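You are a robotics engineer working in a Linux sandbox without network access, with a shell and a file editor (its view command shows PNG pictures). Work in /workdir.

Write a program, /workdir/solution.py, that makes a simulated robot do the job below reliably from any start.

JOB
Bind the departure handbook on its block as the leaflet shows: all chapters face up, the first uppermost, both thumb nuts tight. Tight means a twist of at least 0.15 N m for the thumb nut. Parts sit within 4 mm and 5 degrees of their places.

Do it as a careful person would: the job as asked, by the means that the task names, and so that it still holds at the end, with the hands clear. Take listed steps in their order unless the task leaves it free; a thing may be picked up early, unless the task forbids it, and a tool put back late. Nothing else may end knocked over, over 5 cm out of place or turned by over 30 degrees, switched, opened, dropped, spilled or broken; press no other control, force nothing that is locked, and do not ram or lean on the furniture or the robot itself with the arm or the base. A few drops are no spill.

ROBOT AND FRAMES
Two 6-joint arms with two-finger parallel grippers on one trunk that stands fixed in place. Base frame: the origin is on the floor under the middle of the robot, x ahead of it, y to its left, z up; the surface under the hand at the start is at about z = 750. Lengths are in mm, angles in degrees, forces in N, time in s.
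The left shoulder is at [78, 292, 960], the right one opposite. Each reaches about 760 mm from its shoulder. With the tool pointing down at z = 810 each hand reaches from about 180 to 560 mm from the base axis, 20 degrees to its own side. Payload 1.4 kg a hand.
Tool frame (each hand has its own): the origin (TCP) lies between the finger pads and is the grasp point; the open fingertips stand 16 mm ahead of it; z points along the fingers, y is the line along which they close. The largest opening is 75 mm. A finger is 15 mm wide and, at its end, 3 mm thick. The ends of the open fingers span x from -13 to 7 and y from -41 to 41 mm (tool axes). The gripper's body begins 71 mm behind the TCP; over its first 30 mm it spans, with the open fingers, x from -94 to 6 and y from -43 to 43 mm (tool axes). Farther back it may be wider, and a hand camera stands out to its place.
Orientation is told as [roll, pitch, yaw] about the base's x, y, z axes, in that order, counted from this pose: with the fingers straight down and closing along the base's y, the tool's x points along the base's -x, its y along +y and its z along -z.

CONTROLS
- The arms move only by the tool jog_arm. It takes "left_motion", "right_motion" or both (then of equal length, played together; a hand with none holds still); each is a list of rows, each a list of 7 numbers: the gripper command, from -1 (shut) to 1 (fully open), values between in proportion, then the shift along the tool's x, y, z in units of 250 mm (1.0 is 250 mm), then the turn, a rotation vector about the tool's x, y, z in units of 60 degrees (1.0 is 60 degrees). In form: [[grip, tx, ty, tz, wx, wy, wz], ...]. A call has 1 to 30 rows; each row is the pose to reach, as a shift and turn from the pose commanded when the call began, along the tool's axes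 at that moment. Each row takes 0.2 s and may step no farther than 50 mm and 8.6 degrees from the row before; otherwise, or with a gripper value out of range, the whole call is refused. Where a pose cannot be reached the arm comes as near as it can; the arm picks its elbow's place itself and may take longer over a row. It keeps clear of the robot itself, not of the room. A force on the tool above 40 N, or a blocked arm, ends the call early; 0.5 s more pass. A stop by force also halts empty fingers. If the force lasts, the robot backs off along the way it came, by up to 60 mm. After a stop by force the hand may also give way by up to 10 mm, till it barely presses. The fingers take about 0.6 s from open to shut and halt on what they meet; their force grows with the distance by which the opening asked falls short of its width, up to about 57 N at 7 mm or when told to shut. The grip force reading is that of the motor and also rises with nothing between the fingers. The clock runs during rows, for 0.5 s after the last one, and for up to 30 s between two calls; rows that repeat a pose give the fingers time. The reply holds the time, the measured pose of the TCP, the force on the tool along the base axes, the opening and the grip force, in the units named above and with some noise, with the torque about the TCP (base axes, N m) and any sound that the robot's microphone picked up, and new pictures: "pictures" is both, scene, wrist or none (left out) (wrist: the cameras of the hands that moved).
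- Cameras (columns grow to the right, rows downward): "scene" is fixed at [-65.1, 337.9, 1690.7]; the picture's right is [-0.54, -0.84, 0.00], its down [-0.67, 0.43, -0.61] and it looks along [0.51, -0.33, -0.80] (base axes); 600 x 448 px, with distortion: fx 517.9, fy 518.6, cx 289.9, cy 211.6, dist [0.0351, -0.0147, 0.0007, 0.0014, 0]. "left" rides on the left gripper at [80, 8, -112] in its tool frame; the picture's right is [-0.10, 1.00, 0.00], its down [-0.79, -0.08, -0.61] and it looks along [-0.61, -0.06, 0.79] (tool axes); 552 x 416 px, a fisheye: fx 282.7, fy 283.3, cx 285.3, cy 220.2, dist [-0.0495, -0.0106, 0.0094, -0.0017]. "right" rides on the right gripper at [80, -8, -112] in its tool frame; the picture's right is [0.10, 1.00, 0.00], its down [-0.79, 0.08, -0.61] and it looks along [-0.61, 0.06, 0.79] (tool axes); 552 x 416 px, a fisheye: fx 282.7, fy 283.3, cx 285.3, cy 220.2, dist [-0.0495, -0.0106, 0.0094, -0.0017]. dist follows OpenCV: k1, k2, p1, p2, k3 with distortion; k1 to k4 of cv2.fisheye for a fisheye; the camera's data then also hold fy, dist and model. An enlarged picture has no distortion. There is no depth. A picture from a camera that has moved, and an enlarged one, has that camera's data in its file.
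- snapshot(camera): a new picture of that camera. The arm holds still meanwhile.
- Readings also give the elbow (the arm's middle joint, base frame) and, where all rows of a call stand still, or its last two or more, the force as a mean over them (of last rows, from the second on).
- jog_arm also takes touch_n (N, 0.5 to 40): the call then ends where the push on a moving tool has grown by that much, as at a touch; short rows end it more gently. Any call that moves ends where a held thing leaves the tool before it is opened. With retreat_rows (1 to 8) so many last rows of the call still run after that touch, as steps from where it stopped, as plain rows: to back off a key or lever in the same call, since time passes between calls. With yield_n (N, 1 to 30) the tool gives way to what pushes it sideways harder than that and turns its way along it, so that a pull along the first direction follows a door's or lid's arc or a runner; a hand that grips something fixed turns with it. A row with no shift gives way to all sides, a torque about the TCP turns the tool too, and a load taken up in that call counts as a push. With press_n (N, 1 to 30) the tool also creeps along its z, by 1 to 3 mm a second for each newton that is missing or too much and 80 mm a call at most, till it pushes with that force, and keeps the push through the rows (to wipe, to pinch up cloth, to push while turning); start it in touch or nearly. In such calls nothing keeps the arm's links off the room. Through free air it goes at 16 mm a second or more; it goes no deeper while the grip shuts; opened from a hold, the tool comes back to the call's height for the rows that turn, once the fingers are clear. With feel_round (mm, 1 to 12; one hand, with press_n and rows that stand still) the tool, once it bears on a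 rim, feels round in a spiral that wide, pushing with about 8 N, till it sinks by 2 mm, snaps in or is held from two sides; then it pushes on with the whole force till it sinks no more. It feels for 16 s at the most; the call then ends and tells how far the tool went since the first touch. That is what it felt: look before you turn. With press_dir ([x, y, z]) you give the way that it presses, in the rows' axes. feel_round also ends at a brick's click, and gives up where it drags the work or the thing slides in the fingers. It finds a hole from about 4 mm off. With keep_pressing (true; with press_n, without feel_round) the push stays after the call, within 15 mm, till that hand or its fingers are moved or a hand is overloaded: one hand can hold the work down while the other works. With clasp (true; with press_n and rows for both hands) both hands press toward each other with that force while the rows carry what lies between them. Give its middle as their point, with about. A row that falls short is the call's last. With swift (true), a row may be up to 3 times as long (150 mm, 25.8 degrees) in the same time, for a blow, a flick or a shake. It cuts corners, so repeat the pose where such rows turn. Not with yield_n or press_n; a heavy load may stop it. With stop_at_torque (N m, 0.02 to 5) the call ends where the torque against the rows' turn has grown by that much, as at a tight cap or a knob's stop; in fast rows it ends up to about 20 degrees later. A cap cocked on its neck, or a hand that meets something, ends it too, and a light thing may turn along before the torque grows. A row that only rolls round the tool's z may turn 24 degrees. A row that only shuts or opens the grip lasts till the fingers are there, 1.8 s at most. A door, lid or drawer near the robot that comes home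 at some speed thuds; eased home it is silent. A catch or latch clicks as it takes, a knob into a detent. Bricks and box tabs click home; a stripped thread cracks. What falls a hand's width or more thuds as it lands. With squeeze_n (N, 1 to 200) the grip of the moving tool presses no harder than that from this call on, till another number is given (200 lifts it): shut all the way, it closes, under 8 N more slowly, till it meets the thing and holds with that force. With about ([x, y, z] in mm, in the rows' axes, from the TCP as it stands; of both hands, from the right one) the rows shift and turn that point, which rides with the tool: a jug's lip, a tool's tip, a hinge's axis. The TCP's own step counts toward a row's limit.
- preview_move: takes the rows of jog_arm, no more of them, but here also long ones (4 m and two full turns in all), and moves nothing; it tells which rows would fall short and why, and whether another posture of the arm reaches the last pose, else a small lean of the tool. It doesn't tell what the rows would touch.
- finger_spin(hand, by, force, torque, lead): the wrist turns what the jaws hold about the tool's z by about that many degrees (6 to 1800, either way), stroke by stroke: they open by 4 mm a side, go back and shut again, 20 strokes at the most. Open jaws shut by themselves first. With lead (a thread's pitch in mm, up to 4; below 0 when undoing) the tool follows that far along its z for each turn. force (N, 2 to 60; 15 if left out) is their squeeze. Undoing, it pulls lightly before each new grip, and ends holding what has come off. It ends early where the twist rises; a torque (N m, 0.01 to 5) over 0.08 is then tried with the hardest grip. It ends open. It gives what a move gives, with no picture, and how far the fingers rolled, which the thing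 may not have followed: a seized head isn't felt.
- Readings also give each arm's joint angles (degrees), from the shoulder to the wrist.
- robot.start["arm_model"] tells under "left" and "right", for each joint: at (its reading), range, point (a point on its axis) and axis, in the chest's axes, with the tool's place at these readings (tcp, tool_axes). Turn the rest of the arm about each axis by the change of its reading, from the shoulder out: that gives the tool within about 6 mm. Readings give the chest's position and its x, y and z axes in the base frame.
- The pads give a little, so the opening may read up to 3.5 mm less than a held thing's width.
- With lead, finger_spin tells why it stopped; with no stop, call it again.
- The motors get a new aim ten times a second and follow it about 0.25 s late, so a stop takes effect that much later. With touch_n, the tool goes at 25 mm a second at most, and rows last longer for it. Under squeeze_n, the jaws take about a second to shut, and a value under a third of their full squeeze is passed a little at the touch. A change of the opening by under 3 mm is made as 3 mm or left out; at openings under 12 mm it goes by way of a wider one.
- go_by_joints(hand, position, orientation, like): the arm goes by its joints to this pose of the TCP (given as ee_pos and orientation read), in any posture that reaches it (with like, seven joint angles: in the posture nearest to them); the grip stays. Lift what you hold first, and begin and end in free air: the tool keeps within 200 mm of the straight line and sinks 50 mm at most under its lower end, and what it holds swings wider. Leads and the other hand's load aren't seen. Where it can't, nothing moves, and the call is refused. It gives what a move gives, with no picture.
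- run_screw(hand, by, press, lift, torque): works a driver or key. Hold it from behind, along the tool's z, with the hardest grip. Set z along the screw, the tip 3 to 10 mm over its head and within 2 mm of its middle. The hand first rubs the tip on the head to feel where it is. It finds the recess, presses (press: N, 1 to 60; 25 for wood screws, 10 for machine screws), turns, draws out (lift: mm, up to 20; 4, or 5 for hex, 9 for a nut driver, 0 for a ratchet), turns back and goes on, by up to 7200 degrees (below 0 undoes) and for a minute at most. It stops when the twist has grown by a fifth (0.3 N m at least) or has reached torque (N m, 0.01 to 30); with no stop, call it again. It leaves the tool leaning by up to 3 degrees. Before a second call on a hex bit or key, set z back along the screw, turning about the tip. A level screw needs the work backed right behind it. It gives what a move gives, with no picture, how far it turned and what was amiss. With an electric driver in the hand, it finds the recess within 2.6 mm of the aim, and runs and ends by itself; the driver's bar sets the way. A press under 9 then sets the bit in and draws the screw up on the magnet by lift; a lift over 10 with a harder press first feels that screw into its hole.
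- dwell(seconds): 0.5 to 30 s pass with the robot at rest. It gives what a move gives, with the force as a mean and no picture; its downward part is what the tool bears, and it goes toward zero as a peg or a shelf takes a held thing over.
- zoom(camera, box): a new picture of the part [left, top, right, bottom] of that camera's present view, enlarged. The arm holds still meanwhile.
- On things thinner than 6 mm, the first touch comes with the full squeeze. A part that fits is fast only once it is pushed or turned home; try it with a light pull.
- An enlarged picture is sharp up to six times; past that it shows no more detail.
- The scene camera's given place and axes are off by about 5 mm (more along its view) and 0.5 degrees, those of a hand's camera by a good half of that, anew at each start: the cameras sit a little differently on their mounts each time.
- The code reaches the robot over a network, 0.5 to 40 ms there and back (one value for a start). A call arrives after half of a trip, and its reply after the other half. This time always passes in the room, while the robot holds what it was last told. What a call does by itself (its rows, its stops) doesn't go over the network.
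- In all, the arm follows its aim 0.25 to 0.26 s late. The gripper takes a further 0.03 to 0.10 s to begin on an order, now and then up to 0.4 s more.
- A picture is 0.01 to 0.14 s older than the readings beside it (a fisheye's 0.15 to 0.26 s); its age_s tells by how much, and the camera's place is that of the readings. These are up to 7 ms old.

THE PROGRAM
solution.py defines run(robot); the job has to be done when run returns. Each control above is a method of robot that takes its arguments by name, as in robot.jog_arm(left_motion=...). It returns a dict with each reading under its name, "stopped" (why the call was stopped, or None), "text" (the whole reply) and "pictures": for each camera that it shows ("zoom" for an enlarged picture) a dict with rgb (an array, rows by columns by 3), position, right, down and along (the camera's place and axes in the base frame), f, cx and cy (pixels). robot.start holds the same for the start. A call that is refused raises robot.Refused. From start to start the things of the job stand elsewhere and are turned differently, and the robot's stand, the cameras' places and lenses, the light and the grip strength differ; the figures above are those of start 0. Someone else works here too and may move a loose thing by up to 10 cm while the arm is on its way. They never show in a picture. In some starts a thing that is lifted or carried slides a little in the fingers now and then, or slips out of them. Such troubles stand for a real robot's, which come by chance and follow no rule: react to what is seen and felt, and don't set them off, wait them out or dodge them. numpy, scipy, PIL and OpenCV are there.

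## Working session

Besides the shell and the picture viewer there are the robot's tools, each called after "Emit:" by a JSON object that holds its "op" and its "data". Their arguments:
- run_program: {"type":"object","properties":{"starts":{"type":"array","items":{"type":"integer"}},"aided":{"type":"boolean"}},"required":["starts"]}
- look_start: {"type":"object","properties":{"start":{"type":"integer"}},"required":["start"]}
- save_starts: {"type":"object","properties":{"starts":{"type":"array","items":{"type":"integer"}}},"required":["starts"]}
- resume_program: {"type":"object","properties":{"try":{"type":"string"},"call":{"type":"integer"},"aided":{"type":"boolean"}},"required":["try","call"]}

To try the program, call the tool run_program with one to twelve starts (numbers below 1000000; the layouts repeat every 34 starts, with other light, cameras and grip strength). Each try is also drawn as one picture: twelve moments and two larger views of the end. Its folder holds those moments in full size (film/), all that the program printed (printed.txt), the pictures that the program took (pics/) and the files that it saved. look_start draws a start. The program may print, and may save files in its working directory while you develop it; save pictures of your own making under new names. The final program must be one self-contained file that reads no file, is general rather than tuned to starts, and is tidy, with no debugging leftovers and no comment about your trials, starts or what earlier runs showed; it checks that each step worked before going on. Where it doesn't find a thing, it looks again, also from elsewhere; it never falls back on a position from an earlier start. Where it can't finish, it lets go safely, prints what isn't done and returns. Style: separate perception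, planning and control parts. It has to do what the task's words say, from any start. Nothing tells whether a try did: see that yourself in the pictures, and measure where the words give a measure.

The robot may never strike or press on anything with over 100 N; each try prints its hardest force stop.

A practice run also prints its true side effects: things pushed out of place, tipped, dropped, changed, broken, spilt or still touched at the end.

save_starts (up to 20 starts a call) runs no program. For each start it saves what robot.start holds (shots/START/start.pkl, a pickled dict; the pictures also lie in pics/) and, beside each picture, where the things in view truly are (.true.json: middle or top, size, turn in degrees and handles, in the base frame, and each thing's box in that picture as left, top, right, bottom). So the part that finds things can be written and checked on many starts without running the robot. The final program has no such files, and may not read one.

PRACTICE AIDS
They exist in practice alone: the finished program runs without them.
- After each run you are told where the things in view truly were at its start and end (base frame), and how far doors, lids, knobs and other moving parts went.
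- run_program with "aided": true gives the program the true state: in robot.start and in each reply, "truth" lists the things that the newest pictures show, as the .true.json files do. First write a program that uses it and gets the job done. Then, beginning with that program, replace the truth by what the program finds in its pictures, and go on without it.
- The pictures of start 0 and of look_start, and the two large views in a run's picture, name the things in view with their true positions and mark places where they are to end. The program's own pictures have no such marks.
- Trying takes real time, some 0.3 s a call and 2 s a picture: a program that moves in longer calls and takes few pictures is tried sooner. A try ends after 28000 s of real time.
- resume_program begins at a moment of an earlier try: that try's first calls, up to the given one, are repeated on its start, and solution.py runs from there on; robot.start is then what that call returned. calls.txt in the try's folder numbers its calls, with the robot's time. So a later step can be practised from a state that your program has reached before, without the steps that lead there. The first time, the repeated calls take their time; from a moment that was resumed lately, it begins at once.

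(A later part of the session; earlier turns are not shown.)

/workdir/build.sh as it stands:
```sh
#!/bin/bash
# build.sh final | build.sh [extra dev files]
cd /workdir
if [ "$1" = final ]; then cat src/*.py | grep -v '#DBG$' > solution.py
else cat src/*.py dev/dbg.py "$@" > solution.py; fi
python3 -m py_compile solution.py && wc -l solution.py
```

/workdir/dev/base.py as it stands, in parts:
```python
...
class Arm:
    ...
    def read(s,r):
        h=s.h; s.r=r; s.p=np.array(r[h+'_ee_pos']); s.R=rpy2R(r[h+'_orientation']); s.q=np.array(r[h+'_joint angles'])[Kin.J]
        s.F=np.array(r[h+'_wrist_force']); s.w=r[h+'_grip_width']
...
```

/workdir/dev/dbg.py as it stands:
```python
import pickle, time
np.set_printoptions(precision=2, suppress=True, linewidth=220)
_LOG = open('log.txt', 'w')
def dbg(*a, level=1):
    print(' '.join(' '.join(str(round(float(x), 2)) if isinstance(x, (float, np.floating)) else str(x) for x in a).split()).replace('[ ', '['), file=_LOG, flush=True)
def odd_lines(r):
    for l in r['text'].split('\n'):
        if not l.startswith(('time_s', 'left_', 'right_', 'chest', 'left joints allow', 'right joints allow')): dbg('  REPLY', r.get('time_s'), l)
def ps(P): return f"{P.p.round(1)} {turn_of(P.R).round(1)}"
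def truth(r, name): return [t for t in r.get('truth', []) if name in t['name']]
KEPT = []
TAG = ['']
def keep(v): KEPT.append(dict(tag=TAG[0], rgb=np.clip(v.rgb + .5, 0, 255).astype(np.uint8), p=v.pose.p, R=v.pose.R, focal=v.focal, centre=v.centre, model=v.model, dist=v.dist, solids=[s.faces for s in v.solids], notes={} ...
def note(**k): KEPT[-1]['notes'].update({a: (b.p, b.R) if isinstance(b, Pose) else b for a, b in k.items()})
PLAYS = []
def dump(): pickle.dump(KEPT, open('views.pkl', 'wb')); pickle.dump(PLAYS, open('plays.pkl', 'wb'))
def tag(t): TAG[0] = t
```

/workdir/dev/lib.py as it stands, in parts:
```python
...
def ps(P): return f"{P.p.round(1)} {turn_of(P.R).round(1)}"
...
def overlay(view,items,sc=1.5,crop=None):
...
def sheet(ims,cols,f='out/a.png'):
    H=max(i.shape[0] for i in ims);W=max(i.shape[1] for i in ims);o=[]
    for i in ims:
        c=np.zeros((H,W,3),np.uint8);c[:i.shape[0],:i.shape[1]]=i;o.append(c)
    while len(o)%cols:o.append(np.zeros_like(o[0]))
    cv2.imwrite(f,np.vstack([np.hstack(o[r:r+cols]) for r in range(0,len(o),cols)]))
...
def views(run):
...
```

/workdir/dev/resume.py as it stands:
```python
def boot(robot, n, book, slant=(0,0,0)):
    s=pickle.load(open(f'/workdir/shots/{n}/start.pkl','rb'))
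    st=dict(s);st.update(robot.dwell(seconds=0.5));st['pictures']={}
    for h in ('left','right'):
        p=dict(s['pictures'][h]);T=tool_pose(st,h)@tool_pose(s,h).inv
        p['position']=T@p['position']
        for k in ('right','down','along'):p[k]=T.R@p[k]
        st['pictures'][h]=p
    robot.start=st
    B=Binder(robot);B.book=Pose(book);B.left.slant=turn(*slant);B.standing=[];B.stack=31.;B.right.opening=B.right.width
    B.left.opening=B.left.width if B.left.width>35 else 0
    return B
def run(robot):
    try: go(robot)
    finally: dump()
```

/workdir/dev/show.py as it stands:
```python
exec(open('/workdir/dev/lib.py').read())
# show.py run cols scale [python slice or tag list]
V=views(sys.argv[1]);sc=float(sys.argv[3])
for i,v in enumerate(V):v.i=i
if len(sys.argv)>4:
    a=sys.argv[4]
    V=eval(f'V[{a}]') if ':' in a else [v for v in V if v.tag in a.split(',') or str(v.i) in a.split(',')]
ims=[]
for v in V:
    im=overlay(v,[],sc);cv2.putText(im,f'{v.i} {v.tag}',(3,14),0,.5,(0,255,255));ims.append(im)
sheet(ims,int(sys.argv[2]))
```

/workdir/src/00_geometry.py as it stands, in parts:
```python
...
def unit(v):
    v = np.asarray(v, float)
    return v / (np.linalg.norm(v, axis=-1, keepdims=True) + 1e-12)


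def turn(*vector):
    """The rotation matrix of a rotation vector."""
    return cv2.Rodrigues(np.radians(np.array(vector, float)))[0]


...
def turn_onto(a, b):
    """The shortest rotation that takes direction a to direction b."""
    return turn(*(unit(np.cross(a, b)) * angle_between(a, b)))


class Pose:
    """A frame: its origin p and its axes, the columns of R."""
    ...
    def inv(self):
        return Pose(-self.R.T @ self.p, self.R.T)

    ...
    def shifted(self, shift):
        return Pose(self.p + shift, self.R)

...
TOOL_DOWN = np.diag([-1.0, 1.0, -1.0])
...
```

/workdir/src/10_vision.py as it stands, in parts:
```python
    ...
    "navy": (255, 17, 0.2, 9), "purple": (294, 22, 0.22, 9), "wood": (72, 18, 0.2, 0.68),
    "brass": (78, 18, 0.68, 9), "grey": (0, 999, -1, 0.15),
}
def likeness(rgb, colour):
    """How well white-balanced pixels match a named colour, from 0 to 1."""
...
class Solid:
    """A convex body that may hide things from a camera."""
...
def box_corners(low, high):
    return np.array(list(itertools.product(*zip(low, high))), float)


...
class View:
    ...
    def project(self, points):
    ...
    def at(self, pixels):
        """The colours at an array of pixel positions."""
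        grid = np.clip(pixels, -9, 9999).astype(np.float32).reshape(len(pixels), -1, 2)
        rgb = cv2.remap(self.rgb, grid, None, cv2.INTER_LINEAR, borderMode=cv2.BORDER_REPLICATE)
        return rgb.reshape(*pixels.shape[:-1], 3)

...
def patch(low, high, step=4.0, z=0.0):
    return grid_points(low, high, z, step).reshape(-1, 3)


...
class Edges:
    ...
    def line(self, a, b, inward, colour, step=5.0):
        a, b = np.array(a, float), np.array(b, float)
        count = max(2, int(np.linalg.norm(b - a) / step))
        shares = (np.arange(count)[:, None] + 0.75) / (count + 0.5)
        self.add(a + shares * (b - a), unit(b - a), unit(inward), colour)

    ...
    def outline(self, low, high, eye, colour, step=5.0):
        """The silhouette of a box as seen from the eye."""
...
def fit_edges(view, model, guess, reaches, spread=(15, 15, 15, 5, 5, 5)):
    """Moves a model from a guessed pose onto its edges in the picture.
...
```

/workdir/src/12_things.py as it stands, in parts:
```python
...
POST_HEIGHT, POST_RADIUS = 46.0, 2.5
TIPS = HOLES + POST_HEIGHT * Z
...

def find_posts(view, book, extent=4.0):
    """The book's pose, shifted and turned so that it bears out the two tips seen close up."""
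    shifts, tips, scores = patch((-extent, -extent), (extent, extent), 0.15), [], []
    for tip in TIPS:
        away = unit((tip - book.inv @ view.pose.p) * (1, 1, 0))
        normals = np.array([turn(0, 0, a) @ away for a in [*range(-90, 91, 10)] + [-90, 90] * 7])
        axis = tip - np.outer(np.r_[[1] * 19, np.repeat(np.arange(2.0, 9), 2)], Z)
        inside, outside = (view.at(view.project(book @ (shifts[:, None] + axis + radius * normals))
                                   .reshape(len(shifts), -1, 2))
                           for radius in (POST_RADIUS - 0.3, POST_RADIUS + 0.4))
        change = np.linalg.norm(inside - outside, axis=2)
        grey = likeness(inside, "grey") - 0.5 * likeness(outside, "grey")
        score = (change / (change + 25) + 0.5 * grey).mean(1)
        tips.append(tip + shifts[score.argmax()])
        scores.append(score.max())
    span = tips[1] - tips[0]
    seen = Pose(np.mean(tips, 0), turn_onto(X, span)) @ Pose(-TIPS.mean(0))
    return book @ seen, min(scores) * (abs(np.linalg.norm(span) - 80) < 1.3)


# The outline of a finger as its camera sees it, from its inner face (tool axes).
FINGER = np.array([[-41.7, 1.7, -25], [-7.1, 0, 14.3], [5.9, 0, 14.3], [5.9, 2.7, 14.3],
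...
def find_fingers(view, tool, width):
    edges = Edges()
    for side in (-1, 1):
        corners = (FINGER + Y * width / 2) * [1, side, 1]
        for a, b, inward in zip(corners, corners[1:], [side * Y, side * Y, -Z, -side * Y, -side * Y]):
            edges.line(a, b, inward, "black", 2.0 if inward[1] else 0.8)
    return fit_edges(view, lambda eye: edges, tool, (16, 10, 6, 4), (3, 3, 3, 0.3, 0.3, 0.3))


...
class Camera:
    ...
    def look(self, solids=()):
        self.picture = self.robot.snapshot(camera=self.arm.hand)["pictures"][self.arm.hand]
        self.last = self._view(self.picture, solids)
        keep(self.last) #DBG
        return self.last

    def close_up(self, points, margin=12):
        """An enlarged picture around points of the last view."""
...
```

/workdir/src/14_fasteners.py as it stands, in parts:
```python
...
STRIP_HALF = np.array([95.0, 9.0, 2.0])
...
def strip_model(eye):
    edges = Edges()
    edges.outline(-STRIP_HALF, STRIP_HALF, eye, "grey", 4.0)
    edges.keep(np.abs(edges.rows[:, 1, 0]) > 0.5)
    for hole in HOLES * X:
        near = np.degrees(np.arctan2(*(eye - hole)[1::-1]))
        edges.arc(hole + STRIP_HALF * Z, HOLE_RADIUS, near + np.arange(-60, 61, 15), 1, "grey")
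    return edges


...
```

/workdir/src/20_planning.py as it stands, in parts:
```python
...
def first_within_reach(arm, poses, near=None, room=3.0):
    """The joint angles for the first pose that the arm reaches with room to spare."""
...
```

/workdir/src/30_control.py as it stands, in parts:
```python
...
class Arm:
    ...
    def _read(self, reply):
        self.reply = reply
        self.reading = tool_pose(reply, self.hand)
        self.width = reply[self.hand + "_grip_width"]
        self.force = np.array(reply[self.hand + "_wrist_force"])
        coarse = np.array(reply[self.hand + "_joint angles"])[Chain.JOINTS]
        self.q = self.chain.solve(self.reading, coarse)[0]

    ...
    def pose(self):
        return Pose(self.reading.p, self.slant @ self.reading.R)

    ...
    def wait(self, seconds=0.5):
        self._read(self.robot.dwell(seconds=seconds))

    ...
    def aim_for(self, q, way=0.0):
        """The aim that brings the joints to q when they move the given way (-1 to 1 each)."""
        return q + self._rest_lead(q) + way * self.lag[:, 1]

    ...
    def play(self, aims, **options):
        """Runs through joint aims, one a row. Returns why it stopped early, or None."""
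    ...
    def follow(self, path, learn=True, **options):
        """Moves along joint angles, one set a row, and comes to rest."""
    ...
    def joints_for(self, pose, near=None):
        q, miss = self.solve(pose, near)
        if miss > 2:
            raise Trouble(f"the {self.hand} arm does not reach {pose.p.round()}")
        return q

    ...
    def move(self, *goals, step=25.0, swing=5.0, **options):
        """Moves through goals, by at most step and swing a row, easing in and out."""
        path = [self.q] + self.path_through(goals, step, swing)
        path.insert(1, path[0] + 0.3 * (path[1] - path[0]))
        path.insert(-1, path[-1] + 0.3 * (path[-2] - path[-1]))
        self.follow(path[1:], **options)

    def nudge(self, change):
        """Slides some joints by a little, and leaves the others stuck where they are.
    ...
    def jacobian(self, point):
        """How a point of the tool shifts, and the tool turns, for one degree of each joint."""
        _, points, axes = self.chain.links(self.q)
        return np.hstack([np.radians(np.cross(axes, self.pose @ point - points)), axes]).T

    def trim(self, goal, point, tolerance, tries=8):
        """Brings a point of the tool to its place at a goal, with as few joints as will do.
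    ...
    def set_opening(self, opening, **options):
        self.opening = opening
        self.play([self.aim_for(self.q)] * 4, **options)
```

View /workdir/out/a.png

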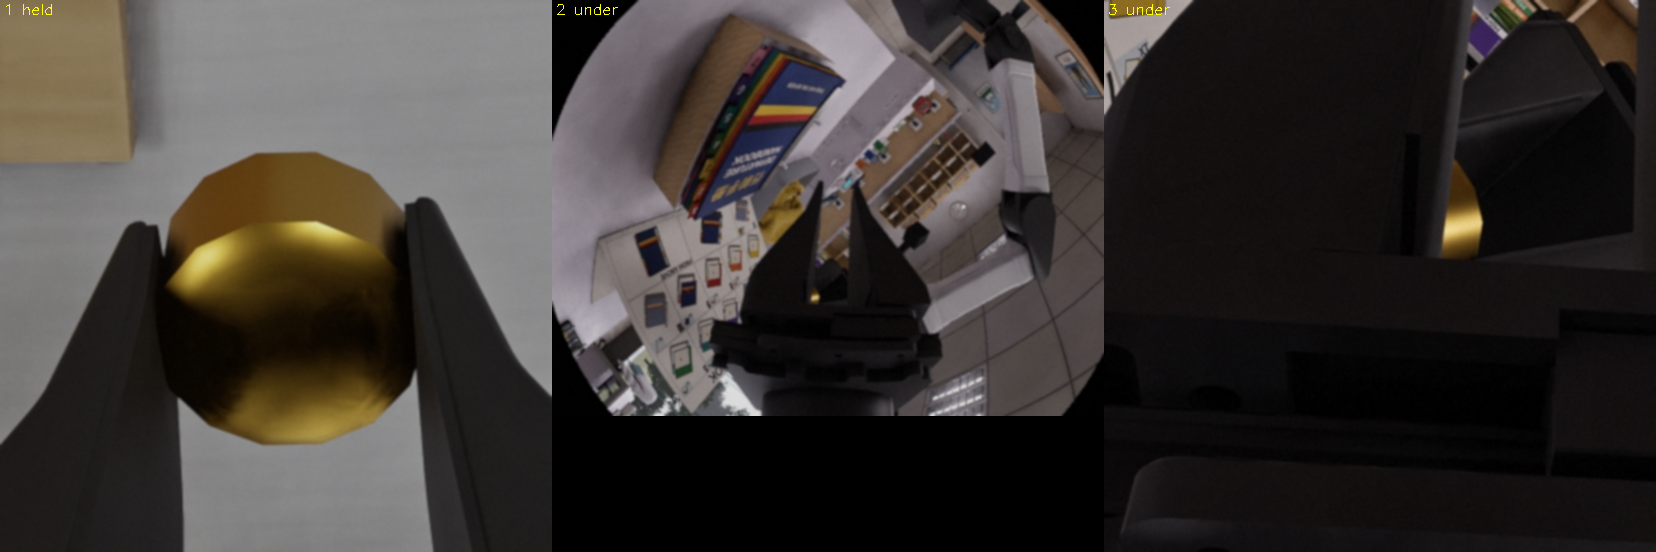

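```bash
cd /workdir && cat > dev/e8.py <<'E'
def go(robot):
    B=boot(robot,3,(409,117,813),(-.3,-1.5,0));L,E=B.left,B.left_eye;R=B.right
    E.mount=Pose([4,2.5,-7.7],turn(0,.2,0));E.balance=np.array([.93,.99,.94]);tag('pre')
    G=Pose([0,0,11],TOOL_DOWN)
    L.move(L.pose.shifted(70*Y),first_within_reach(L,[Pose([290,50,1000],turn(0,0,a)@turn(-65,0,0)@TOOL_DOWN) for a in (-10,-20,0)]),step=15,swing=4);L.wait();tag('under')
    B.right_eye.look();B.right_eye.close_up(L.pose@(0,0,11),46)
    R.move(R.pose.shifted(-150*Y+30*Z))
    for k in (1,0):
        P=B.book@Pose(TIPS[k]+(7+25)*Z,turn(0,0,90))@G
        L.move(L.joints_for(P.shifted(30*Z*k),L.chain.home),P,step=15,swing=4);L.wait();tag('hover');E.look();E.close_up(B.book@(TIPS[k]+10*Z),50)
E
./build.sh dev/resume.py dev/e8.py
```

```text
1184 solution.py
```

Emit:
{"op": "resume_program", "data": {"try": "017_start3", "call": 321}}

```text
start 3: the program ran to its end; ended at 525 s after 17 calls; force stops 0; side effects: book nut is still touched; picture: runs/018_start3/film.png
truly, at the start (base frame, mm): daily life chapter middle [397.0, -349.0, 835.0], turned 122.0 degrees; enrolment chapter middle [418.0, -230.0, 835.0], turned 111.0 degrees; insurance chapter middle [386.0, -408.0, 835.0], turned 97.0 degrees; bank chapter middle [407.0, -290.0, 835.0], turned 80.0 degrees; housing chapter middle [423.0, -201.0, 835.0], turned 63.0 degrees; flight chapter middle [392.0, -378.0, 835.0], turned 49.0 degrees; visa chapter middle [412.0, -260.0, 835.0], turned 38.0 degrees; front cover middle [402.0, -319.0, 830.0], turned 80.0 degrees; clamping strip middle [429.0, 274.0, 772.0], turned -95.0 degrees; thumb nut middle [352.0, 379.0, 757.0], turned -149.0 degrees; thumb nut middle [497.0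, 376.0, 757.0], turned -158.0 degrees; back cover middle [408.0, 119.0, 835.0], turned -90.0 degrees; binding block middle [408.0, 120.0, 782.0], turned -90.0 degrees; chapter sorter middle [405.0, -305.0, 778.0], turned -100.0 degrees; fastener board middle [431.0, 299.0, 760.0], turned -95.0 degrees
truly, at the end (base frame, mm): daily life chapter middle [406.0, 113.0, 815.0], turned -91.0 degrees; enrolment chapter middle [406.0, 113.0, 819.0], turned -91.0 degrees; insurance chapter middle [406.0, 113.0, 823.0], turned -91.0 degrees; bank chapter middle [406.0, 113.0, 827.0], turned -91.0 degrees; housing chapter middle [406.0, 114.0, 831.0], turned -91.0 degrees; flight chapter middle [406.0, 114.0, 835.0], turned -90.0 degrees; visa chapter middle [406.0, 114.0, 839.0], turned -91.0 degrees; front cover middle [406.0, 118.0, 843.0], turned -91.0 degrees; clamping strip middle [408.0, 181.0, 846.0], turned -90.0 degrees; thumb nut middle [352.0, 379.0, 757.0], turned -149.0 degrees; thumb nut middle [365.0, 181.0, 892.0], turned -70.0 degrees; back cover middle [408.0, 119.0, 835.0], turned -90.0 degrees; binding block middle [408.0, 120.0, 782.0], turned -90.0 degrees; fastener board middle [431.0, 299.0, 760.0], turned -95.0 degrees; chapter sorter middle [405.0, -305.0, 778.0], turned -100.0 degrees; leaflet middle [731.0, 142.0, 883.0], turned -100.0 degrees
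```

```bash
cd /workdir; cat runs/018_start3/log.txt; rm out/a.png; python3 dev/show.py 018_start3 3 1 1,3,5,0,2,4; tail -2 runs/018_start3/calls.txt | tr '\n' ';'
```

```text
337 524.9 s snapshot;338 524.9 s zoom;
```

View /workdir/out/a.png

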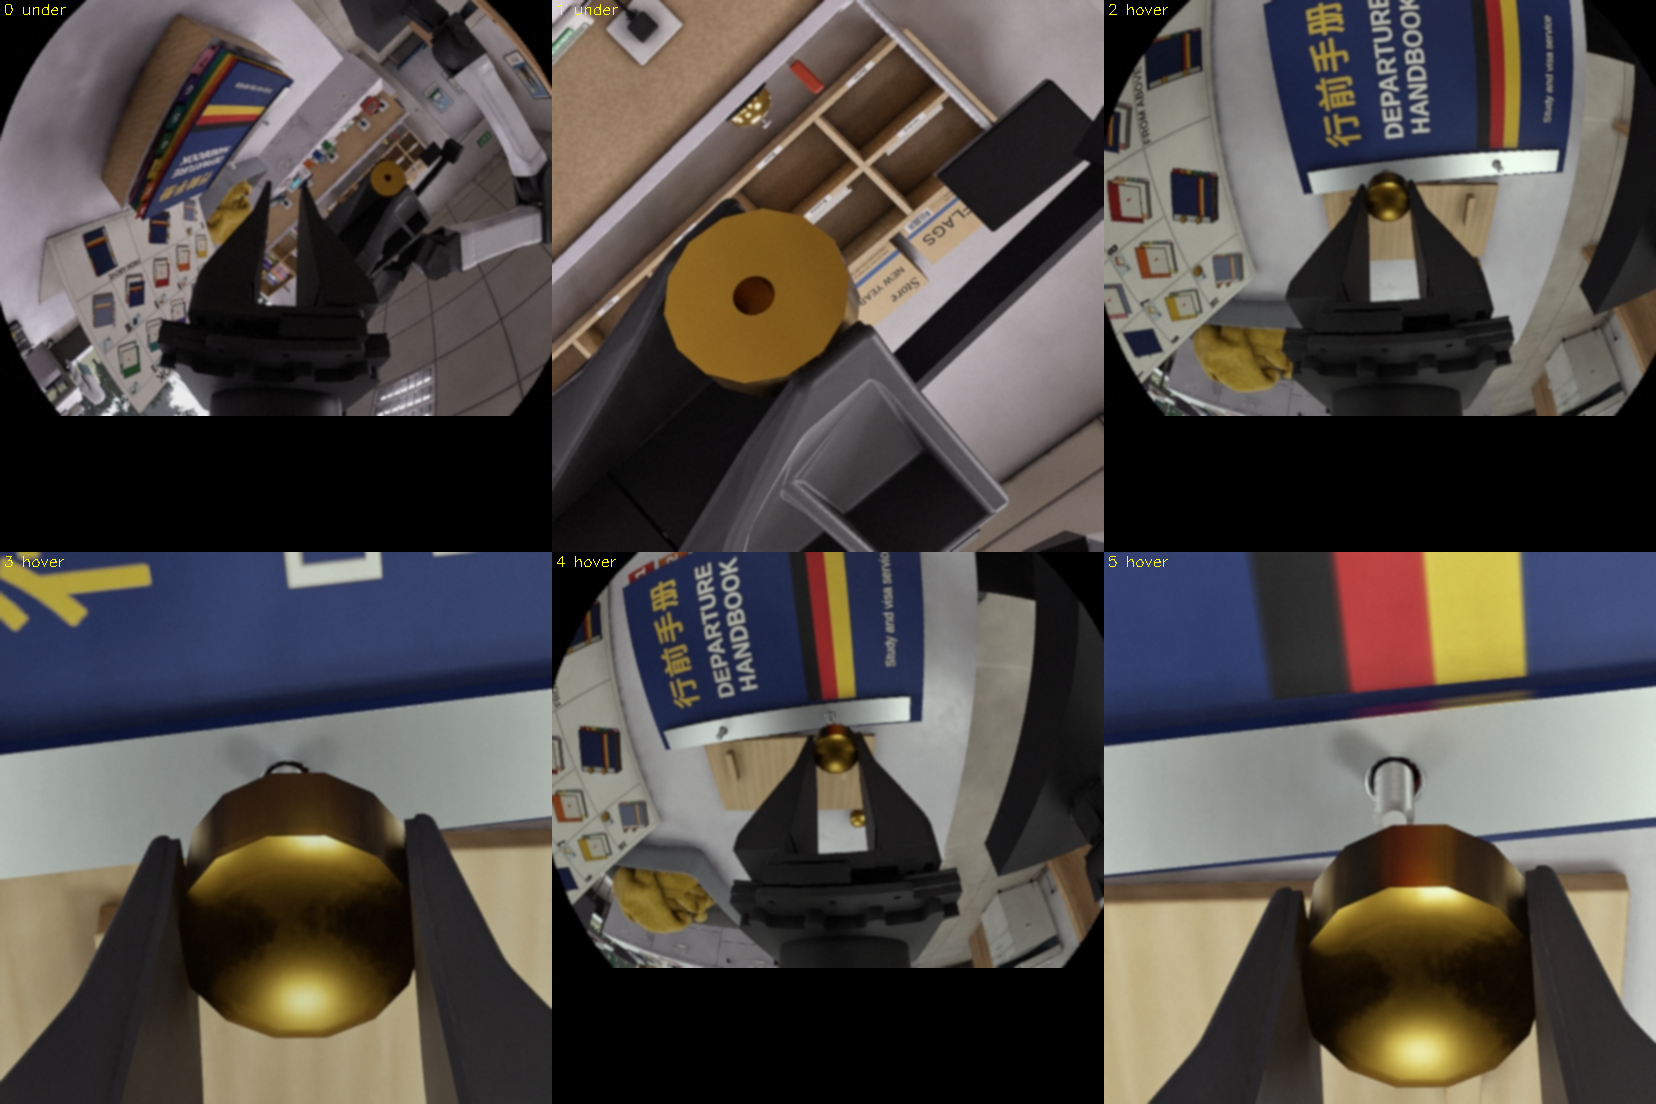

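```bash
cd /workdir && sed -i 's/"brass": (78, 18, 0.68, 9)/"brass": (68, 36, 0.42, 9)/' src/10_vision.py && cat > /tmp/a.py <<'E'
exec(open('dev/lib.py').read())
A=views('017_start3');V=views('018_start3')
cam=A[1].n['tool'].inv@A[1].pose;print(ps(cam))
ims=[]
for v in (A[1],V[3],V[5]):
    tool=v.pose@cam.inv;g=tool@Pose([0,0,11],TOOL_DOWN)
    for sp in ((3,1,3,.5,.5,.1),):
        m,q=fit_edges(v,nut_model,g,(30,16,8,5,3),sp);print(ps(g.inv@m),q)
    ims.append(overlay(v,[(nut_model,m)],1.5,(m.p,(500,500))))
v=views('015_start3')[-1];m,q=fit_edges(v,nut_model,Pose([497,377,757]),(30,16,8,5,3),(3,3,3,.5,.5,.1));print(ps(m),q);ims.append(overlay(v,[(nut_model,m)],1.5,(m.p,(500,500))))
sheet(ims,4)
for v in (V[2],V[4]):
    c,q=fit_edges(v,front_model,Pose([407,118,842]),(20,14,8,5,3),(5,5,5,1.5,1.5,2));s,q2=fit_edges(v,strip_model,c@Pose([1,63,3.5]),(5,3),(2,2,.1,.1,.1,1));print(ps(c),q,ps(c.inv@s),q2)
E
python3 /tmp/a.py
```

```text
[  82.3    9.5 -119.6] [-28.1 -31.3  91.8]
[ 2.4  0.1 -1.6] [0. 0. 0.] 0.8125
[ 2.2  0.1 -1.4] [ 0. -0.  0.] 0.696969696969697
[ 2.3  0.1 -1.5] [ 0. -0. -0.] 0.6666666666666666
[498.3 377.  755.7] [-0.1 -0.   0. ] 0.6818181818181818
[407.7 120.2 839.8] [ 0.2 -0.3 -0.3] 0.7724867724867724 [ 1.4 64.3  3.5] [-0.  -0.   0.8] 0.6952380952380952
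[407.3 118.9 840.9] [ 0.2 -0.  -0.7] 0.7604166666666666 [ 0.8 64.1  3.5] [-0. -0.  1.] 0.8055555555555556
```

View /workdir/out/a.png

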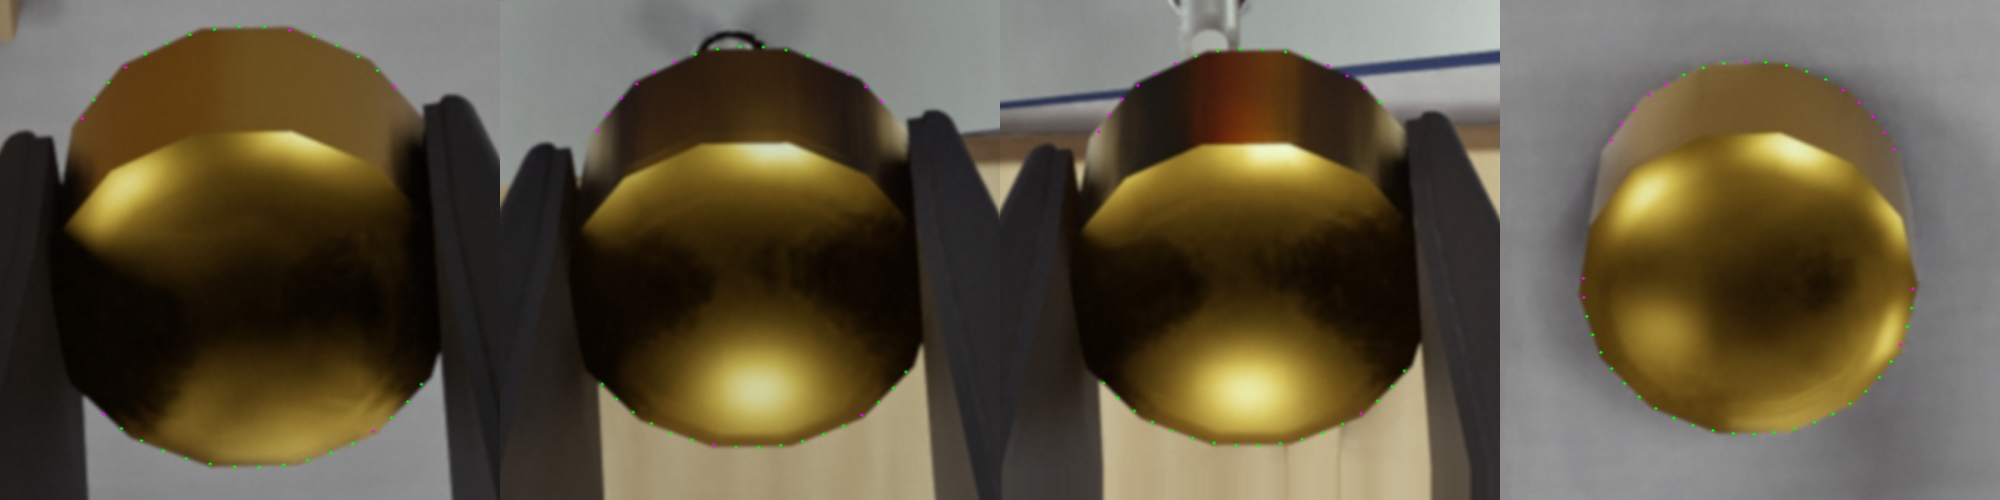

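```bash
cd /workdir && python3 - <<'E'
s=open('src/12_things.py').read()
a=s.index('def find_posts');b=s.index('# The outline of a finger')
s=s[:a]+'''def find_tip(view, frame, tip, extent=4.0):
    """Where the tip of a post is that is expected near a point of a level frame."""
    shifts = patch((-extent, -extent), (extent, extent), 0.15)
    away = unit((tip - frame.inv @ view.pose.p) * (1, 1, 0))
    normals = np.array([turn(0, 0, a) @ away for a in [*range(-90, 91, 10)] + [-90, 90] * 7])
    axis = tip - np.outer(np.r_[[1] * 19, np.repeat(np.arange(2.0, 9), 2)], Z)
    inside, outside = (view.at(view.project(frame @ (shifts[:, None] + axis + radius * normals))
                               .reshape(len(shifts), -1, 2))
                       for radius in (POST_RADIUS - 0.3, POST_RADIUS + 0.4))
    change = np.linalg.norm(inside - outside, axis=2)
    grey = likeness(inside, "grey") - 0.5 * likeness(outside, "grey")
    score = (change / (change + 25) + 0.5 * grey).mean(1)
    return tip + shifts[score.argmax()], score.max()


def find_posts(view, book):
    """The book's pose, shifted and turned so that it bears out the two tips seen close up."""
    tips, scores = zip(*(find_tip(view, book, tip) for tip in TIPS))
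    span = tips[1] - tips[0]
    seen = Pose(np.mean(tips, 0), turn_onto(X, span)) @ Pose(-TIPS.mean(0))
    return book @ seen, min(scores) * (abs(np.linalg.norm(span) - 80) < 1.3)


'''+s[b:]
open('src/12_things.py','w').write(s)
s=open('src/14_fasteners.py').read()
s=s.replace('''    edges.outline(-STRIP_HALF, STRIP_HALF, eye, "grey", 4.0)
    edges.keep(np.abs(edges.rows[:, 1, 0]) > 0.5)
''','''    for side in (-1, 1):
        edges.line(STRIP_HALF * (-1, side, 1), STRIP_HALF * (1, side, 1), -side * Y, "grey", 4.0)
''')
open('src/14_fasteners.py','w').write(s)
E
cat > dev/e9.py <<'E'
def go(robot):
    B=boot(robot,3,(409,117,813),(-.3,-1.5,0));L,E=B.left,B.left_eye;R=B.right
    E.mount=Pose([4,2.5,-7.7],turn(0,.2,0));E.balance=np.array([.93,.99,.94])
    N=Pose([-1.8,0.1,11.8],TOOL_DOWN);cover=Pose([407.2,118,841.3],turn(0,0,-.7));tip=np.array([-39.2,62.7,16.5])
    def see(cover):
        sol=[Solid(cover@Pose([1,63,3.5])@box_corners(-STRIP_HALF-1,STRIP_HALF+1)),Solid(L.pose@N@box_corners((-13,-13,-8),(13,13,8)))]
        c,q=fit_edges(E.look(sol),front_model,cover,(14,8,5,3),(5,5,5,.7,.7,1));note(S=c);dbg(TAG[0],'cover',ps(c),q);return c
    point=N@(0,0,-7)
    def tool(h,s=(0,0,0)):return Pose(cover@tip+h*Z+s,turn(0,0,90))@Pose(7*Z)@N.inv
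    L.move(tool(30,8*Y),step=6);L.wait();tag('hover');cover=see(cover)
    z=E.close_up(cover@(tip+10*Z),50);t,sc=find_tip(z,cover,tip,2.5);dbg('tip',t,sc);note(S=cover,tip=t)
    n,q=fit_edges(z,nut_model,L.pose@N,(30,16,8,5,3),(3,1,3,.5,.5,.1));dbg('nut',ps(L.pose.inv@n),q)
    rate=L.jacobian(point)[:3,1];slope=rate/rate[2]*(1,1,0);dbg(rate,slope)
    L.move(tool(6,6*slope),step=5);tag('align');cover=see(cover)
    for aim in ((0,0,0),(0,1.2,0),(0,-1.2,0),(0,4,0)):
        tag('align')
        for i in range(8):
            L.trim(tool(3,3*slope+aim),point,(.35,.35,1.5,1.2,1.2,5),3);cover=see(cover)
            H=L.pose@point-cover@tip;land=H-H[2]*slope;dbg('  at',H,land[:2])
            if np.linalg.norm((land-aim)[:2])<.55 and H[2]>.7:break
        dip=np.eye(6)[1]*-(H[2]+7)/rate[2];q0=L.q
        L.follow(np.linspace(L.q,L.q+dip,7)[1:],learn=False);tag('down');cover=see(cover)
        H=L.pose@point-cover@tip;dbg('DOWN',aim,land[:2],H,dip[1],L.q-q0,L.force,[t['centre'] for t in truth(L.reply,'nut')])
        L.nudge(np.eye(6)[1]*(4-H[2])/rate[2]);tag('up');cover=see(cover);dbg('UP',L.pose@point-cover@tip)
E
./build.sh dev/resume.py dev/e9.py
```

```text
1201 solution.py
```

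Emit:
{"op": "resume_program", "data": {"try": "018_start3", "call": 338, "aided": true}}

```text
start 3: the program ran to its end; ended at 614 s after 68 calls; force stops 0; side effects: book nut is still touched; picture: runs/019_start3/film.png
truly, at the start (base frame, mm): daily life chapter middle [397.0, -349.0, 835.0], turned 122.0 degrees; enrolment chapter middle [418.0, -230.0, 835.0], turned 111.0 degrees; insurance chapter middle [386.0, -408.0, 835.0], turned 97.0 degrees; bank chapter middle [407.0, -290.0, 835.0], turned 80.0 degrees; housing chapter middle [423.0, -201.0, 835.0], turned 63.0 degrees; flight chapter middle [392.0, -378.0, 835.0], turned 49.0 degrees; visa chapter middle [412.0, -260.0, 835.0], turned 38.0 degrees; front cover middle [402.0, -319.0, 830.0], turned 80.0 degrees; clamping strip middle [429.0, 274.0, 772.0], turned -95.0 degrees; thumb nut middle [352.0, 379.0, 757.0], turned -149.0 degrees; thumb nut middle [497.0, 376.0, 757.0], turned -158.0 degrees; back cover middle [408.0, 119.0, 835.0], turned -90.0 degrees; binding block middle [408.0, 120.0, 782.0], turned -90.0 degrees; chapter sorter middle [405.0, -305.0, 778.0], turned -100.0 degrees; fastener board middle [431.0, 299.0, 760.0], turned -95.0 degrees
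truly, at the end (base frame, mm): daily life chapter middle [406.0, 113.0, 815.0], turned -91.0 degrees; enrolment chapter middle [406.0, 113.0, 819.0], turned -91.0 degrees; insurance chapter middle [406.0, 113.0, 823.0], turned -91.0 degrees; bank chapter middle [406.0, 113.0, 827.0], turned -91.0 degrees; housing chapter middle [406.0, 114.0, 831.0], turned -91.0 degrees; flight chapter middle [406.0, 114.0, 835.0], turned -90.0 degrees; visa chapter middle [406.0, 114.0, 839.0], turned -91.0 degrees; front cover middle [406.0, 118.0, 843.0], turned -91.0 degrees; clamping strip middle [407.0, 181.0, 846.0], turned -90.0 degrees; thumb nut middle [352.0, 379.0, 757.0], turned -149.0 degrees; thumb nut middle [369.0, 185.0, 872.0], turned -75.0 degrees; back cover middle [407.0, 119.0, 835.0], turned -90.0 degrees; binding block middle [408.0, 120.0, 782.0], turned -90.0 degrees; fastener board middle [431.0, 299.0, 760.0], turned -95.0 degrees; chapter sorter middle [405.0, -305.0, 778.0], turned -100.0 degrees; leaflet middle [731.0, 142.0, 883.0], turned -100.0 degrees
```

```bash
cd /workdir; grep -v -e trim -e 'align cover' runs/019_start3/log.txt; tail -1 runs/019_start3/calls.txt
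```

```text
hover cover [408. 121.3 841.1] [0.2 0. -0.5] 0.72
tip [-39.9 61.4 16.5] 0.78
nut [-2.7 0.4 12.5] [0. -180. 0.] 0.7
[-1.26 0.28 -5.32] [0.24 -0.05 0. ]
at [1.22 0.49 3.22] [0.46 0.66]
at [1.2 0.51 3.08] [0.48 0.68]
at [0.34 0.01 3.03] [-0.37 0.17]
down cover [405.7 118.2 840.6] [0.1 0.1 -0.8] 1.0
DOWN (0, 0, 0) [-0.37 0.17] [-0.01 0.22 -3.56] 1.89 [0. 1.38 -0.11 -0.13 0.04 0.11] [-1.1 0.8 1.4] [[352.0, 379.0, 757.0], [368.0, 181.0, 864.0]]
up cover [406.9 118.6 841.6] [0.1 -0.1 -0.7] 1.0
UP [1.92 -0.27 3.69]
at [0.33 0.15 5.1 ] [-0.87 0.42]
at [1.03 1.45 2.37] [0.47 1.57]
at [1.13 3.17 2.5 ] [0.54 3.3 ]
at [0.8 1.5 2.52] [0.2 1.64]
down cover [406.4 118.5 840.8] [0.1 0.1 -0.7] 1.0
DOWN (0, 1.2, 0) [0.2 1.64] [-0.47 0.93 -2.08] 1.79 [0.07 0.89 0.06 -0.15 -0.06 -0.02] [-2.8 1.8 3.5] [[352.0, 379.0, 757.0], [367.0, 182.0, 866.0]]
up cover [406.5 118.3 841.5] [0.1 0. -0.7] 1.0
UP [0.79 0.85 1.59]
at [-0.4 -2.02 1.58] [-0.77 -1.94]
at [0.66 -2.16 2.88] [-0.02 -2.01]
at [0.72 -1.99 3.11] [-0.01 -1.83]
at [0.3 -1.9 3.09] [-0.43 -1.74]
at [1.14 -1.32 2.59] [0.53 -1.18]
down cover [406.3 118.4 840.5] [0.2 0.1 -0.7] 1.0
DOWN (0, -1.2, 0) [0.53 -1.18] [-0.61 -0.9 -1.98] 1.8 [0.09 1.02 -0.03 0.09 -0.22 0.08] [-3.6 2.1 2.2] [[352.0, 379.0, 757.0], [367.0, 180.0, 865.0]]
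up cover [406.7 118.5 841.5] [0. -0. -0.7] 0.99
UP [1.45 -1.72 4.69]
at [0.68 3.89 3.4 ] [-0.12 4.07]
down cover [406.5 118.8 840.7] [0.1 0.2 -0.7] 1.0
DOWN (0, 4, 0) [-0.12 4.07] [-0.49 4.1 -0.72] 1.95 [-0.04 0.83 0.04 -0.06 0.07 0.07] [-4.4 1.1 3.2] [[352.0, 379.0, 757.0], [367.0, 185.0, 867.0]]
up cover [406.8 118.5 841.9] [0.1 0. -0.6] 1.0
UP [1.24 3.51 4.49]
406 613.8 s snapshot
```

```bash
cd /workdir && sed -n 339,364p runs/019_start3/calls.txt | tr '\n' ';'; cat > dev/e10.py <<'E'
def go(robot):
    B=boot(robot,3,(409,117,813),(-.3,-1.5,0));L,E=B.left,B.left_eye;R=B.right
    E.mount=Pose([4,2.5,-7.7],turn(0,.2,0));E.balance=np.array([.93,.99,.94])
    N=Pose([-1.8,0.1,11.8],TOOL_DOWN);cover=Pose([406.2,118,841.3],turn(0,0,-.7));tip=np.array([-39.2,62.7,16.5]);point=N@(0,0,-7)
    def see(cover):
        sol=[Solid(cover@Pose([1,63,3.5])@box_corners(-STRIP_HALF-1,STRIP_HALF+1)),Solid(L.pose@N@box_corners((-13,-13,-8),(13,13,8)))]
        c,q=fit_edges(E.look(sol),front_model,cover,(14,8,5,3),(5,5,5,.7,.7,1));note(S=c);L.wait()
        dbg('cover',ps(c),q,'H',L.pose@point-c@tip,'q',L.q,L.width,[(t['centre'],t['yaw'],t['tilt']) for t in truth(L.reply,'nut') if t['centre'][2]>800]);return c
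    cover=see(cover)
    L.play([L.aim+np.eye(6)[1]*2.2]*4);cover=see(cover)
    for by in (90,180,360,720,720):
        t=time.time();r=robot.finger_spin(hand='left',by=by,force=20,torque=0.22,lead=1.0);L._read(r);odd_lines(r);dbg('real',time.time()-t,L.force,r['left_moment']);cover=see(cover)
        if r['stopped']:break
E
./build.sh dev/resume.py dev/e10.py
```

```text
339 526.0 s dwell;340 526.7 s go_by_joints;341 527.5 s go_by_joints;342 529.3 s jog_arm;343 530.3 s dwell;344 530.3 s snapshot;345 530.4 s zoom;346 532.8 s jog_arm;347 532.9 s snapshot;348 535.1 s jog_arm;349 537.2 s jog_arm;350 539.4 s jog_arm;351 539.4 s snapshot;352 541.6 s jog_arm;353 541.6 s snapshot;354 543.8 s jog_arm;355 545.9 s jog_arm;356 548.1 s jog_arm;357 548.1 s snapshot;358 550.3 s jog_arm;359 550.4 s snapshot;360 552.0 s jog_arm;361 552.0 s snapshot;362 554.2 s jog_arm;363 556.3 s jog_arm;364 558.5 s jog_arm;1190 solution.py
```

Emit:
{"op": "resume_program", "data": {"try": "019_start3", "call": 359, "aided": true}}

```text
start 3: the program ran to its end; ended at 649 s after 17 calls; force stops 0; side effects: book strip is still touched; book nut is still touched; picture: runs/020_start3/film.png
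truly, at the start (base frame, mm): daily life chapter middle [397.0, -349.0, 835.0], turned 122.0 degrees; enrolment chapter middle [418.0, -230.0, 835.0], turned 111.0 degrees; insurance chapter middle [386.0, -408.0, 835.0], turned 97.0 degrees; bank chapter middle [407.0, -290.0, 835.0], turned 80.0 degrees; housing chapter middle [423.0, -201.0, 835.0], turned 63.0 degrees; flight chapter middle [392.0, -378.0, 835.0], turned 49.0 degrees; visa chapter middle [412.0, -260.0, 835.0], turned 38.0 degrees; front cover middle [402.0, -319.0, 830.0], turned 80.0 degrees; clamping strip middle [429.0, 274.0, 772.0], turned -95.0 degrees; thumb nut middle [352.0, 379.0, 757.0], turned -149.0 degrees; thumb nut middle [497.0, 376.0, 757.0], turned -158.0 degrees; back cover middle [408.0, 119.0, 835.0], turned -90.0 degrees; binding block middle [408.0, 120.0, 782.0], turned -90.0 degrees; chapter sorter middle [405.0, -305.0, 778.0], turned -100.0 degrees; fastener board middle [431.0, 299.0, 760.0], turned -95.0 degrees
truly, at the end (base frame, mm): daily life chapter middle [408.0, 113.0, 816.0], turned -91.0 degrees; enrolment chapter middle [407.0, 113.0, 820.0], turned -91.0 degrees; insurance chapter middle [407.0, 112.0, 824.0], turned -91.0 degrees; bank chapter middle [407.0, 112.0, 828.0], turned -91.0 degrees; housing chapter middle [407.0, 113.0, 832.0], turned -91.0 degrees; flight chapter middle [408.0, 113.0, 836.0], turned -90.0 degrees; visa chapter middle [408.0, 113.0, 840.0], turned -91.0 degrees; front cover middle [408.0, 118.0, 843.0], turned -90.0 degrees; clamping strip middle [408.0, 181.0, 848.0], turned -90.0 degrees; thumb nut middle [352.0, 379.0, 757.0], turned -149.0 degrees; thumb nut middle [369.0, 180.0, 861.0], turned 153.0 degrees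; back cover middle [409.0, 118.0, 835.0], turned -90.0 degrees; binding block middle [408.0, 120.0, 782.0], turned -90.0 degrees; fastener board middle [431.0, 299.0, 760.0], turned -95.0 degrees; chapter sorter middle [405.0, -305.0, 778.0], turned -100.0 degrees; leaflet middle [731.0, 142.0, 883.0], turned -100.0 degrees
```

```bash
cd /workdir; cat runs/020_start3/log.txt; tail -1 runs/020_start3/calls.txt
```

```text
cover [406.3 118.7 841.2] [0.1 0.1 -0.7] 1.0 H [-0.19 0.16 -3.79] q [13.71 17.33 109.56 56.14 89.82 102.92] 23.4 [([368.0, 181.0, 864.0], -70.0, 2)]
cover [406.4 119.1 840.8] [0.1 0.2 -0.6] 1.0 H [-0.68 -0.11 -7.76] q [13.71 18.12 109.57 55.95 89.78 103.02] 23.2 [([368.0, 181.0, 860.0], -71.0, 0)]
REPLY 564.6 fingers rolled: 90.0
REPLY 564.6 strokes: 2
real 31.63 [-4.2 2. 0.5] [-0.02, -0.02, 0.09]
cover [406.1 118.1 842.2] [0.7 -0.5 -0.5] 0.66 H [-1.73 1.32 -12.34] q [18.36 29.58 94.62 60.31 89.31 18.7 ] 37.5 [([368.0, 181.0, 860.0], -159.0, 0)]
REPLY 629.0 fingers rolled: 58.0
REPLY 629.0 strokes: 2
real 138.08 [0. -0.3 3. ] [0.05, 0.09, 0.05]
cover [407.5 117.7 842.3] [0.4 -0.4 -0.1] 0.71 H [2.77 -0.11 -10.23] q [28.19 19.83 107.46 58.08 90.33 -108.56] 75.0 [([368.0, 181.0, 860.0], 143.0, 0)]
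REPLY 648.0 fingers rolled: 0.0
REPLY 648.0 strokes: 0
REPLY 648.0 stopped: the grip shut on nothing
real 63.44 [4. -3.1 -0.3] [-0.12, -0.06, -0.07]
cover [408.4 119.2 842.9] [0.5 -0.3 0.2] 0.71 H [-3.51 -1.25 -14.16] q [27.92 18.99 109.24 58.47 89.97 -118. ] 24.1 [([369.0, 180.0, 861.0], 153.0, 1)]
376 649.1 s dwell
```

```bash
cd /workdir
cat > dev/e10.py <<'E'
def go(robot):
    B=boot(robot,3,(409,117,813),(-.3,-1.5,0));L,E=B.left,B.left_eye;R=B.right
    E.mount=Pose([4,2.5,-7.7],turn(0,.2,0));E.balance=np.array([.93,.99,.94])
    N=Pose([-1.8,0.1,11.8],TOOL_DOWN);cover=Pose([406.2,118,841.3],turn(0,0,-.7));tip=np.array([-39.2,62.7,16.5]);point=N@(0,0,-7)
    t0=time.time()
    def tell(w):dbg(w,round(time.time()-t0),L.reply['time_s'],'H',(L.pose@point-cover@tip).round(1),'lag',(L.aim-L.aim_for(L.q)).round(1),'q6',L.q[5],L.width,L.reply['left_gripper_force'],L.force,L.reply['left_moment'],[(t['centre'],t['yaw'],t['tilt']) for t in truth(L.reply,'nut') if t['centre'][2]>800])
    E.look()
    L.play([L.aim+np.eye(6)[1]*2.2]*4,squeeze_n=16);tell('press')
    axis=cover@tip
    def at(yaw,z):return Pose([*axis[:2],z],turn(0,0,yaw)@TOOL_DOWN)
    def arc(a,b,z0,z1,step):
        n=int(abs(a-b)/step)+1;sh=np.r_[0.15/n,0.5/n,np.linspace(0,1,n+1)[1:-1],1-.4/n,1];q=L.q;path=[]
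        for s in sh:q=L.joints_for(at(a+s*(b-a),z0+s*(z1-z0)),q);path.append(q)
        return path
    for k in range(14):
        yaw=Pose(R=L.pose.R@TOOL_DOWN).yaw;z=L.pose.p[2]
        L.load=(-3. if k==0 else 0.,point)
        L.follow(arc(yaw,-115,z,z-.5,7),learn=False);tell('turned')
        L.load=(0.,point)
        if (L.aim-L.aim_for(L.q))[5]<-1.9:break
        L.set_opening(40);z=L.pose.p[2]
        L.follow(arc(-115,95,z,axis[2]+10,15),swift=True);tell('back')
        L.set_opening(0);tell('shut')
    E.look()
E
./build.sh dev/resume.py dev/e10.py
```

```text
1201 solution.py
```

Emit:
{"op": "resume_program", "data": {"try": "019_start3", "call": 359, "aided": true}}

```text
start 3: the program ran to its end; ended at 609 s after 23 calls; force stops 0; side effects: book nut is still touched; picture: runs/021_start3/film.png
truly, at the start (base frame, mm): daily life chapter middle [397.0, -349.0, 835.0], turned 122.0 degrees; enrolment chapter middle [418.0, -230.0, 835.0], turned 111.0 degrees; insurance chapter middle [386.0, -408.0, 835.0], turned 97.0 degrees; bank chapter middle [407.0, -290.0, 835.0], turned 80.0 degrees; housing chapter middle [423.0, -201.0, 835.0], turned 63.0 degrees; flight chapter middle [392.0, -378.0, 835.0], turned 49.0 degrees; visa chapter middle [412.0, -260.0, 835.0], turned 38.0 degrees; front cover middle [402.0, -319.0, 830.0], turned 80.0 degrees; clamping strip middle [429.0, 274.0, 772.0], turned -95.0 degrees; thumb nut middle [352.0, 379.0, 757.0], turned -149.0 degrees; thumb nut middle [497.0, 376.0, 757.0], turned -158.0 degrees; back cover middle [408.0, 119.0, 835.0], turned -90.0 degrees; binding block middle [408.0, 120.0, 782.0], turned -90.0 degrees; chapter sorter middle [405.0, -305.0, 778.0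], turned -100.0 degrees; fastener board middle [431.0, 299.0, 760.0], turned -95.0 degrees
truly, at the end (base frame, mm): daily life chapter middle [406.0, 114.0, 815.0], turned -91.0 degrees; enrolment chapter middle [406.0, 114.0, 819.0], turned -91.0 degrees; insurance chapter middle [406.0, 113.0, 823.0], turned -91.0 degrees; bank chapter middle [406.0, 113.0, 827.0], turned -91.0 degrees; housing chapter middle [406.0, 114.0, 831.0], turned -91.0 degrees; flight chapter middle [406.0, 114.0, 835.0], turned -90.0 degrees; visa chapter middle [406.0, 114.0, 839.0], turned -91.0 degrees; front cover middle [406.0, 118.0, 843.0], turned -91.0 degrees; clamping strip middle [408.0, 181.0, 846.0], turned -90.0 degrees; thumb nut middle [352.0, 379.0, 757.0], turned -149.0 degrees; thumb nut middle [368.0, 181.0, 858.0], turned 180.0 degrees; back cover middle [407.0, 119.0, 835.0], turned -90.0 degrees; binding block middle [408.0, 120.0, 782.0], turned -90.0 degrees; fastener board middle [431.0, 299.0, 760.0], turned -95.0 degrees; chapter sorter middle [405.0, -305.0, 778.0], turned -100.0 degrees; leaflet middle [731.0, 142.0, 883.0], turned -100.0 degrees
```

```bash
cd /workdir; cat runs/021_start3/log.txt; tail -1 runs/021_start3/calls.txt
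```

```text
press 7 554.3 H [-0.7 0.9 -7.9] lag [0.1 1.4 0.1 0.1 0.1 0. ] q6 103.01 23.6 19.3 [-3.1 0.1 3.1] [0.03, -0.17, 0.01] [([368.0, 181.0, 860.0], -71.0, 0)]
turned 46 562.5 H [-0.1 -0.8 -8.2] lag [0.4 -1.4 1. -1.1 -0.1 -1.5] q6 -85.61 23.6 17.9 [4.6 -1.9 5.1] [-0.08, -0.18, 0.12] [([368.0, 181.0, 859.0], 85.0, 0)]
back 52 568.4 H [-0.4 0.6 -9.1] lag [0.2 -1.5 1.1 -1.3 -0. 0.8] q6 108.47 39.4 0.0 [7.3 -0.4 0.3] [0.02, 0.09, -0.11] [([368.0, 181.0, 860.0], 85.0, 0)]
shut 54 569.8 H [0. 0.8 -9.4] lag [0. -0. -0.1 0.2 -0. -0.1] q6 108.54 24.1 14.7 [1.2 0.9 -0.3] [-0.04, -0.09, 0.02] [([368.0, 181.0, 860.0], 85.0, 0)]
turned 92 577.9 H [-0. -1.3 -9.2] lag [0.3 -1.4 1.1 -1.2 -0.1 -1.8] q6 -85.34 24.1 13.5 [5.4 -2.1 0.7] [-0.06, -0.25, 0.09] [([368.0, 181.0, 859.0], -124.0, 0)]
back 101 583.8 H [-1.6 0.7 -10. ] lag [0.1 -1.5 1. -1.2 -0. 0.8] q6 108.63 40.0 0.1 [7.4 -1.7 -0.1] [0.01, 0.05, -0.09] [([368.0, 181.0, 859.0], -124.0, 0)]
shut 106 585.2 H [-0.3 1.2 -10.1] lag [0.1 -0.1 0.1 0.1 -0. -0.1] q6 108.71 24.4 13.3 [-0.1 -0.7 -0.3] [-0.05, -0.09, 0.01] [([368.0, 181.0, 859.0], -124.0, 0)]
turned 160 593.3 H [-0.4 -1. -10. ] lag [0.3 -1.2 0.9 -1.1 -0.2 -1.6] q6 -85.58 24.3 12.4 [6.9 -4.1 0.7] [0.13, 0.0, 0.12] [([368.0, 181.0, 859.0], 28.0, 0)]
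back 169 599.2 H [0.1 1.1 -8.7] lag [0.3 -1.5 1.1 -1.3 -0. 0.8] q6 108.59 40.4 0.1 [7.7 0.3 0.7] [0.04, 0.13, -0.08] [([368.0, 181.0, 859.0], 28.0, 0)]
shut 172 600.6 H [-0.3 1.7 -9.7] lag [0. -0. -0.2 0.1 -0.1 -0.3] q6 108.84 24.0 8.7 [-1.3 0.7 0.9] [-0.03, -0.15, 0.0] [([368.0, 181.0, 859.0], 28.0, 0)]
turned 226 608.9 H [-0.4 -1.6 -9.4] lag [0.2 -1.2 0.9 -0.9 -0.2 -2.1] q6 -85.1 23.8 15.9 [5.5 -3. 0.2] [-0.04, -0.28, 0.13] [([368.0, 181.0, 858.0], 180.0, 0)]
382 609.0 s snapshot
```

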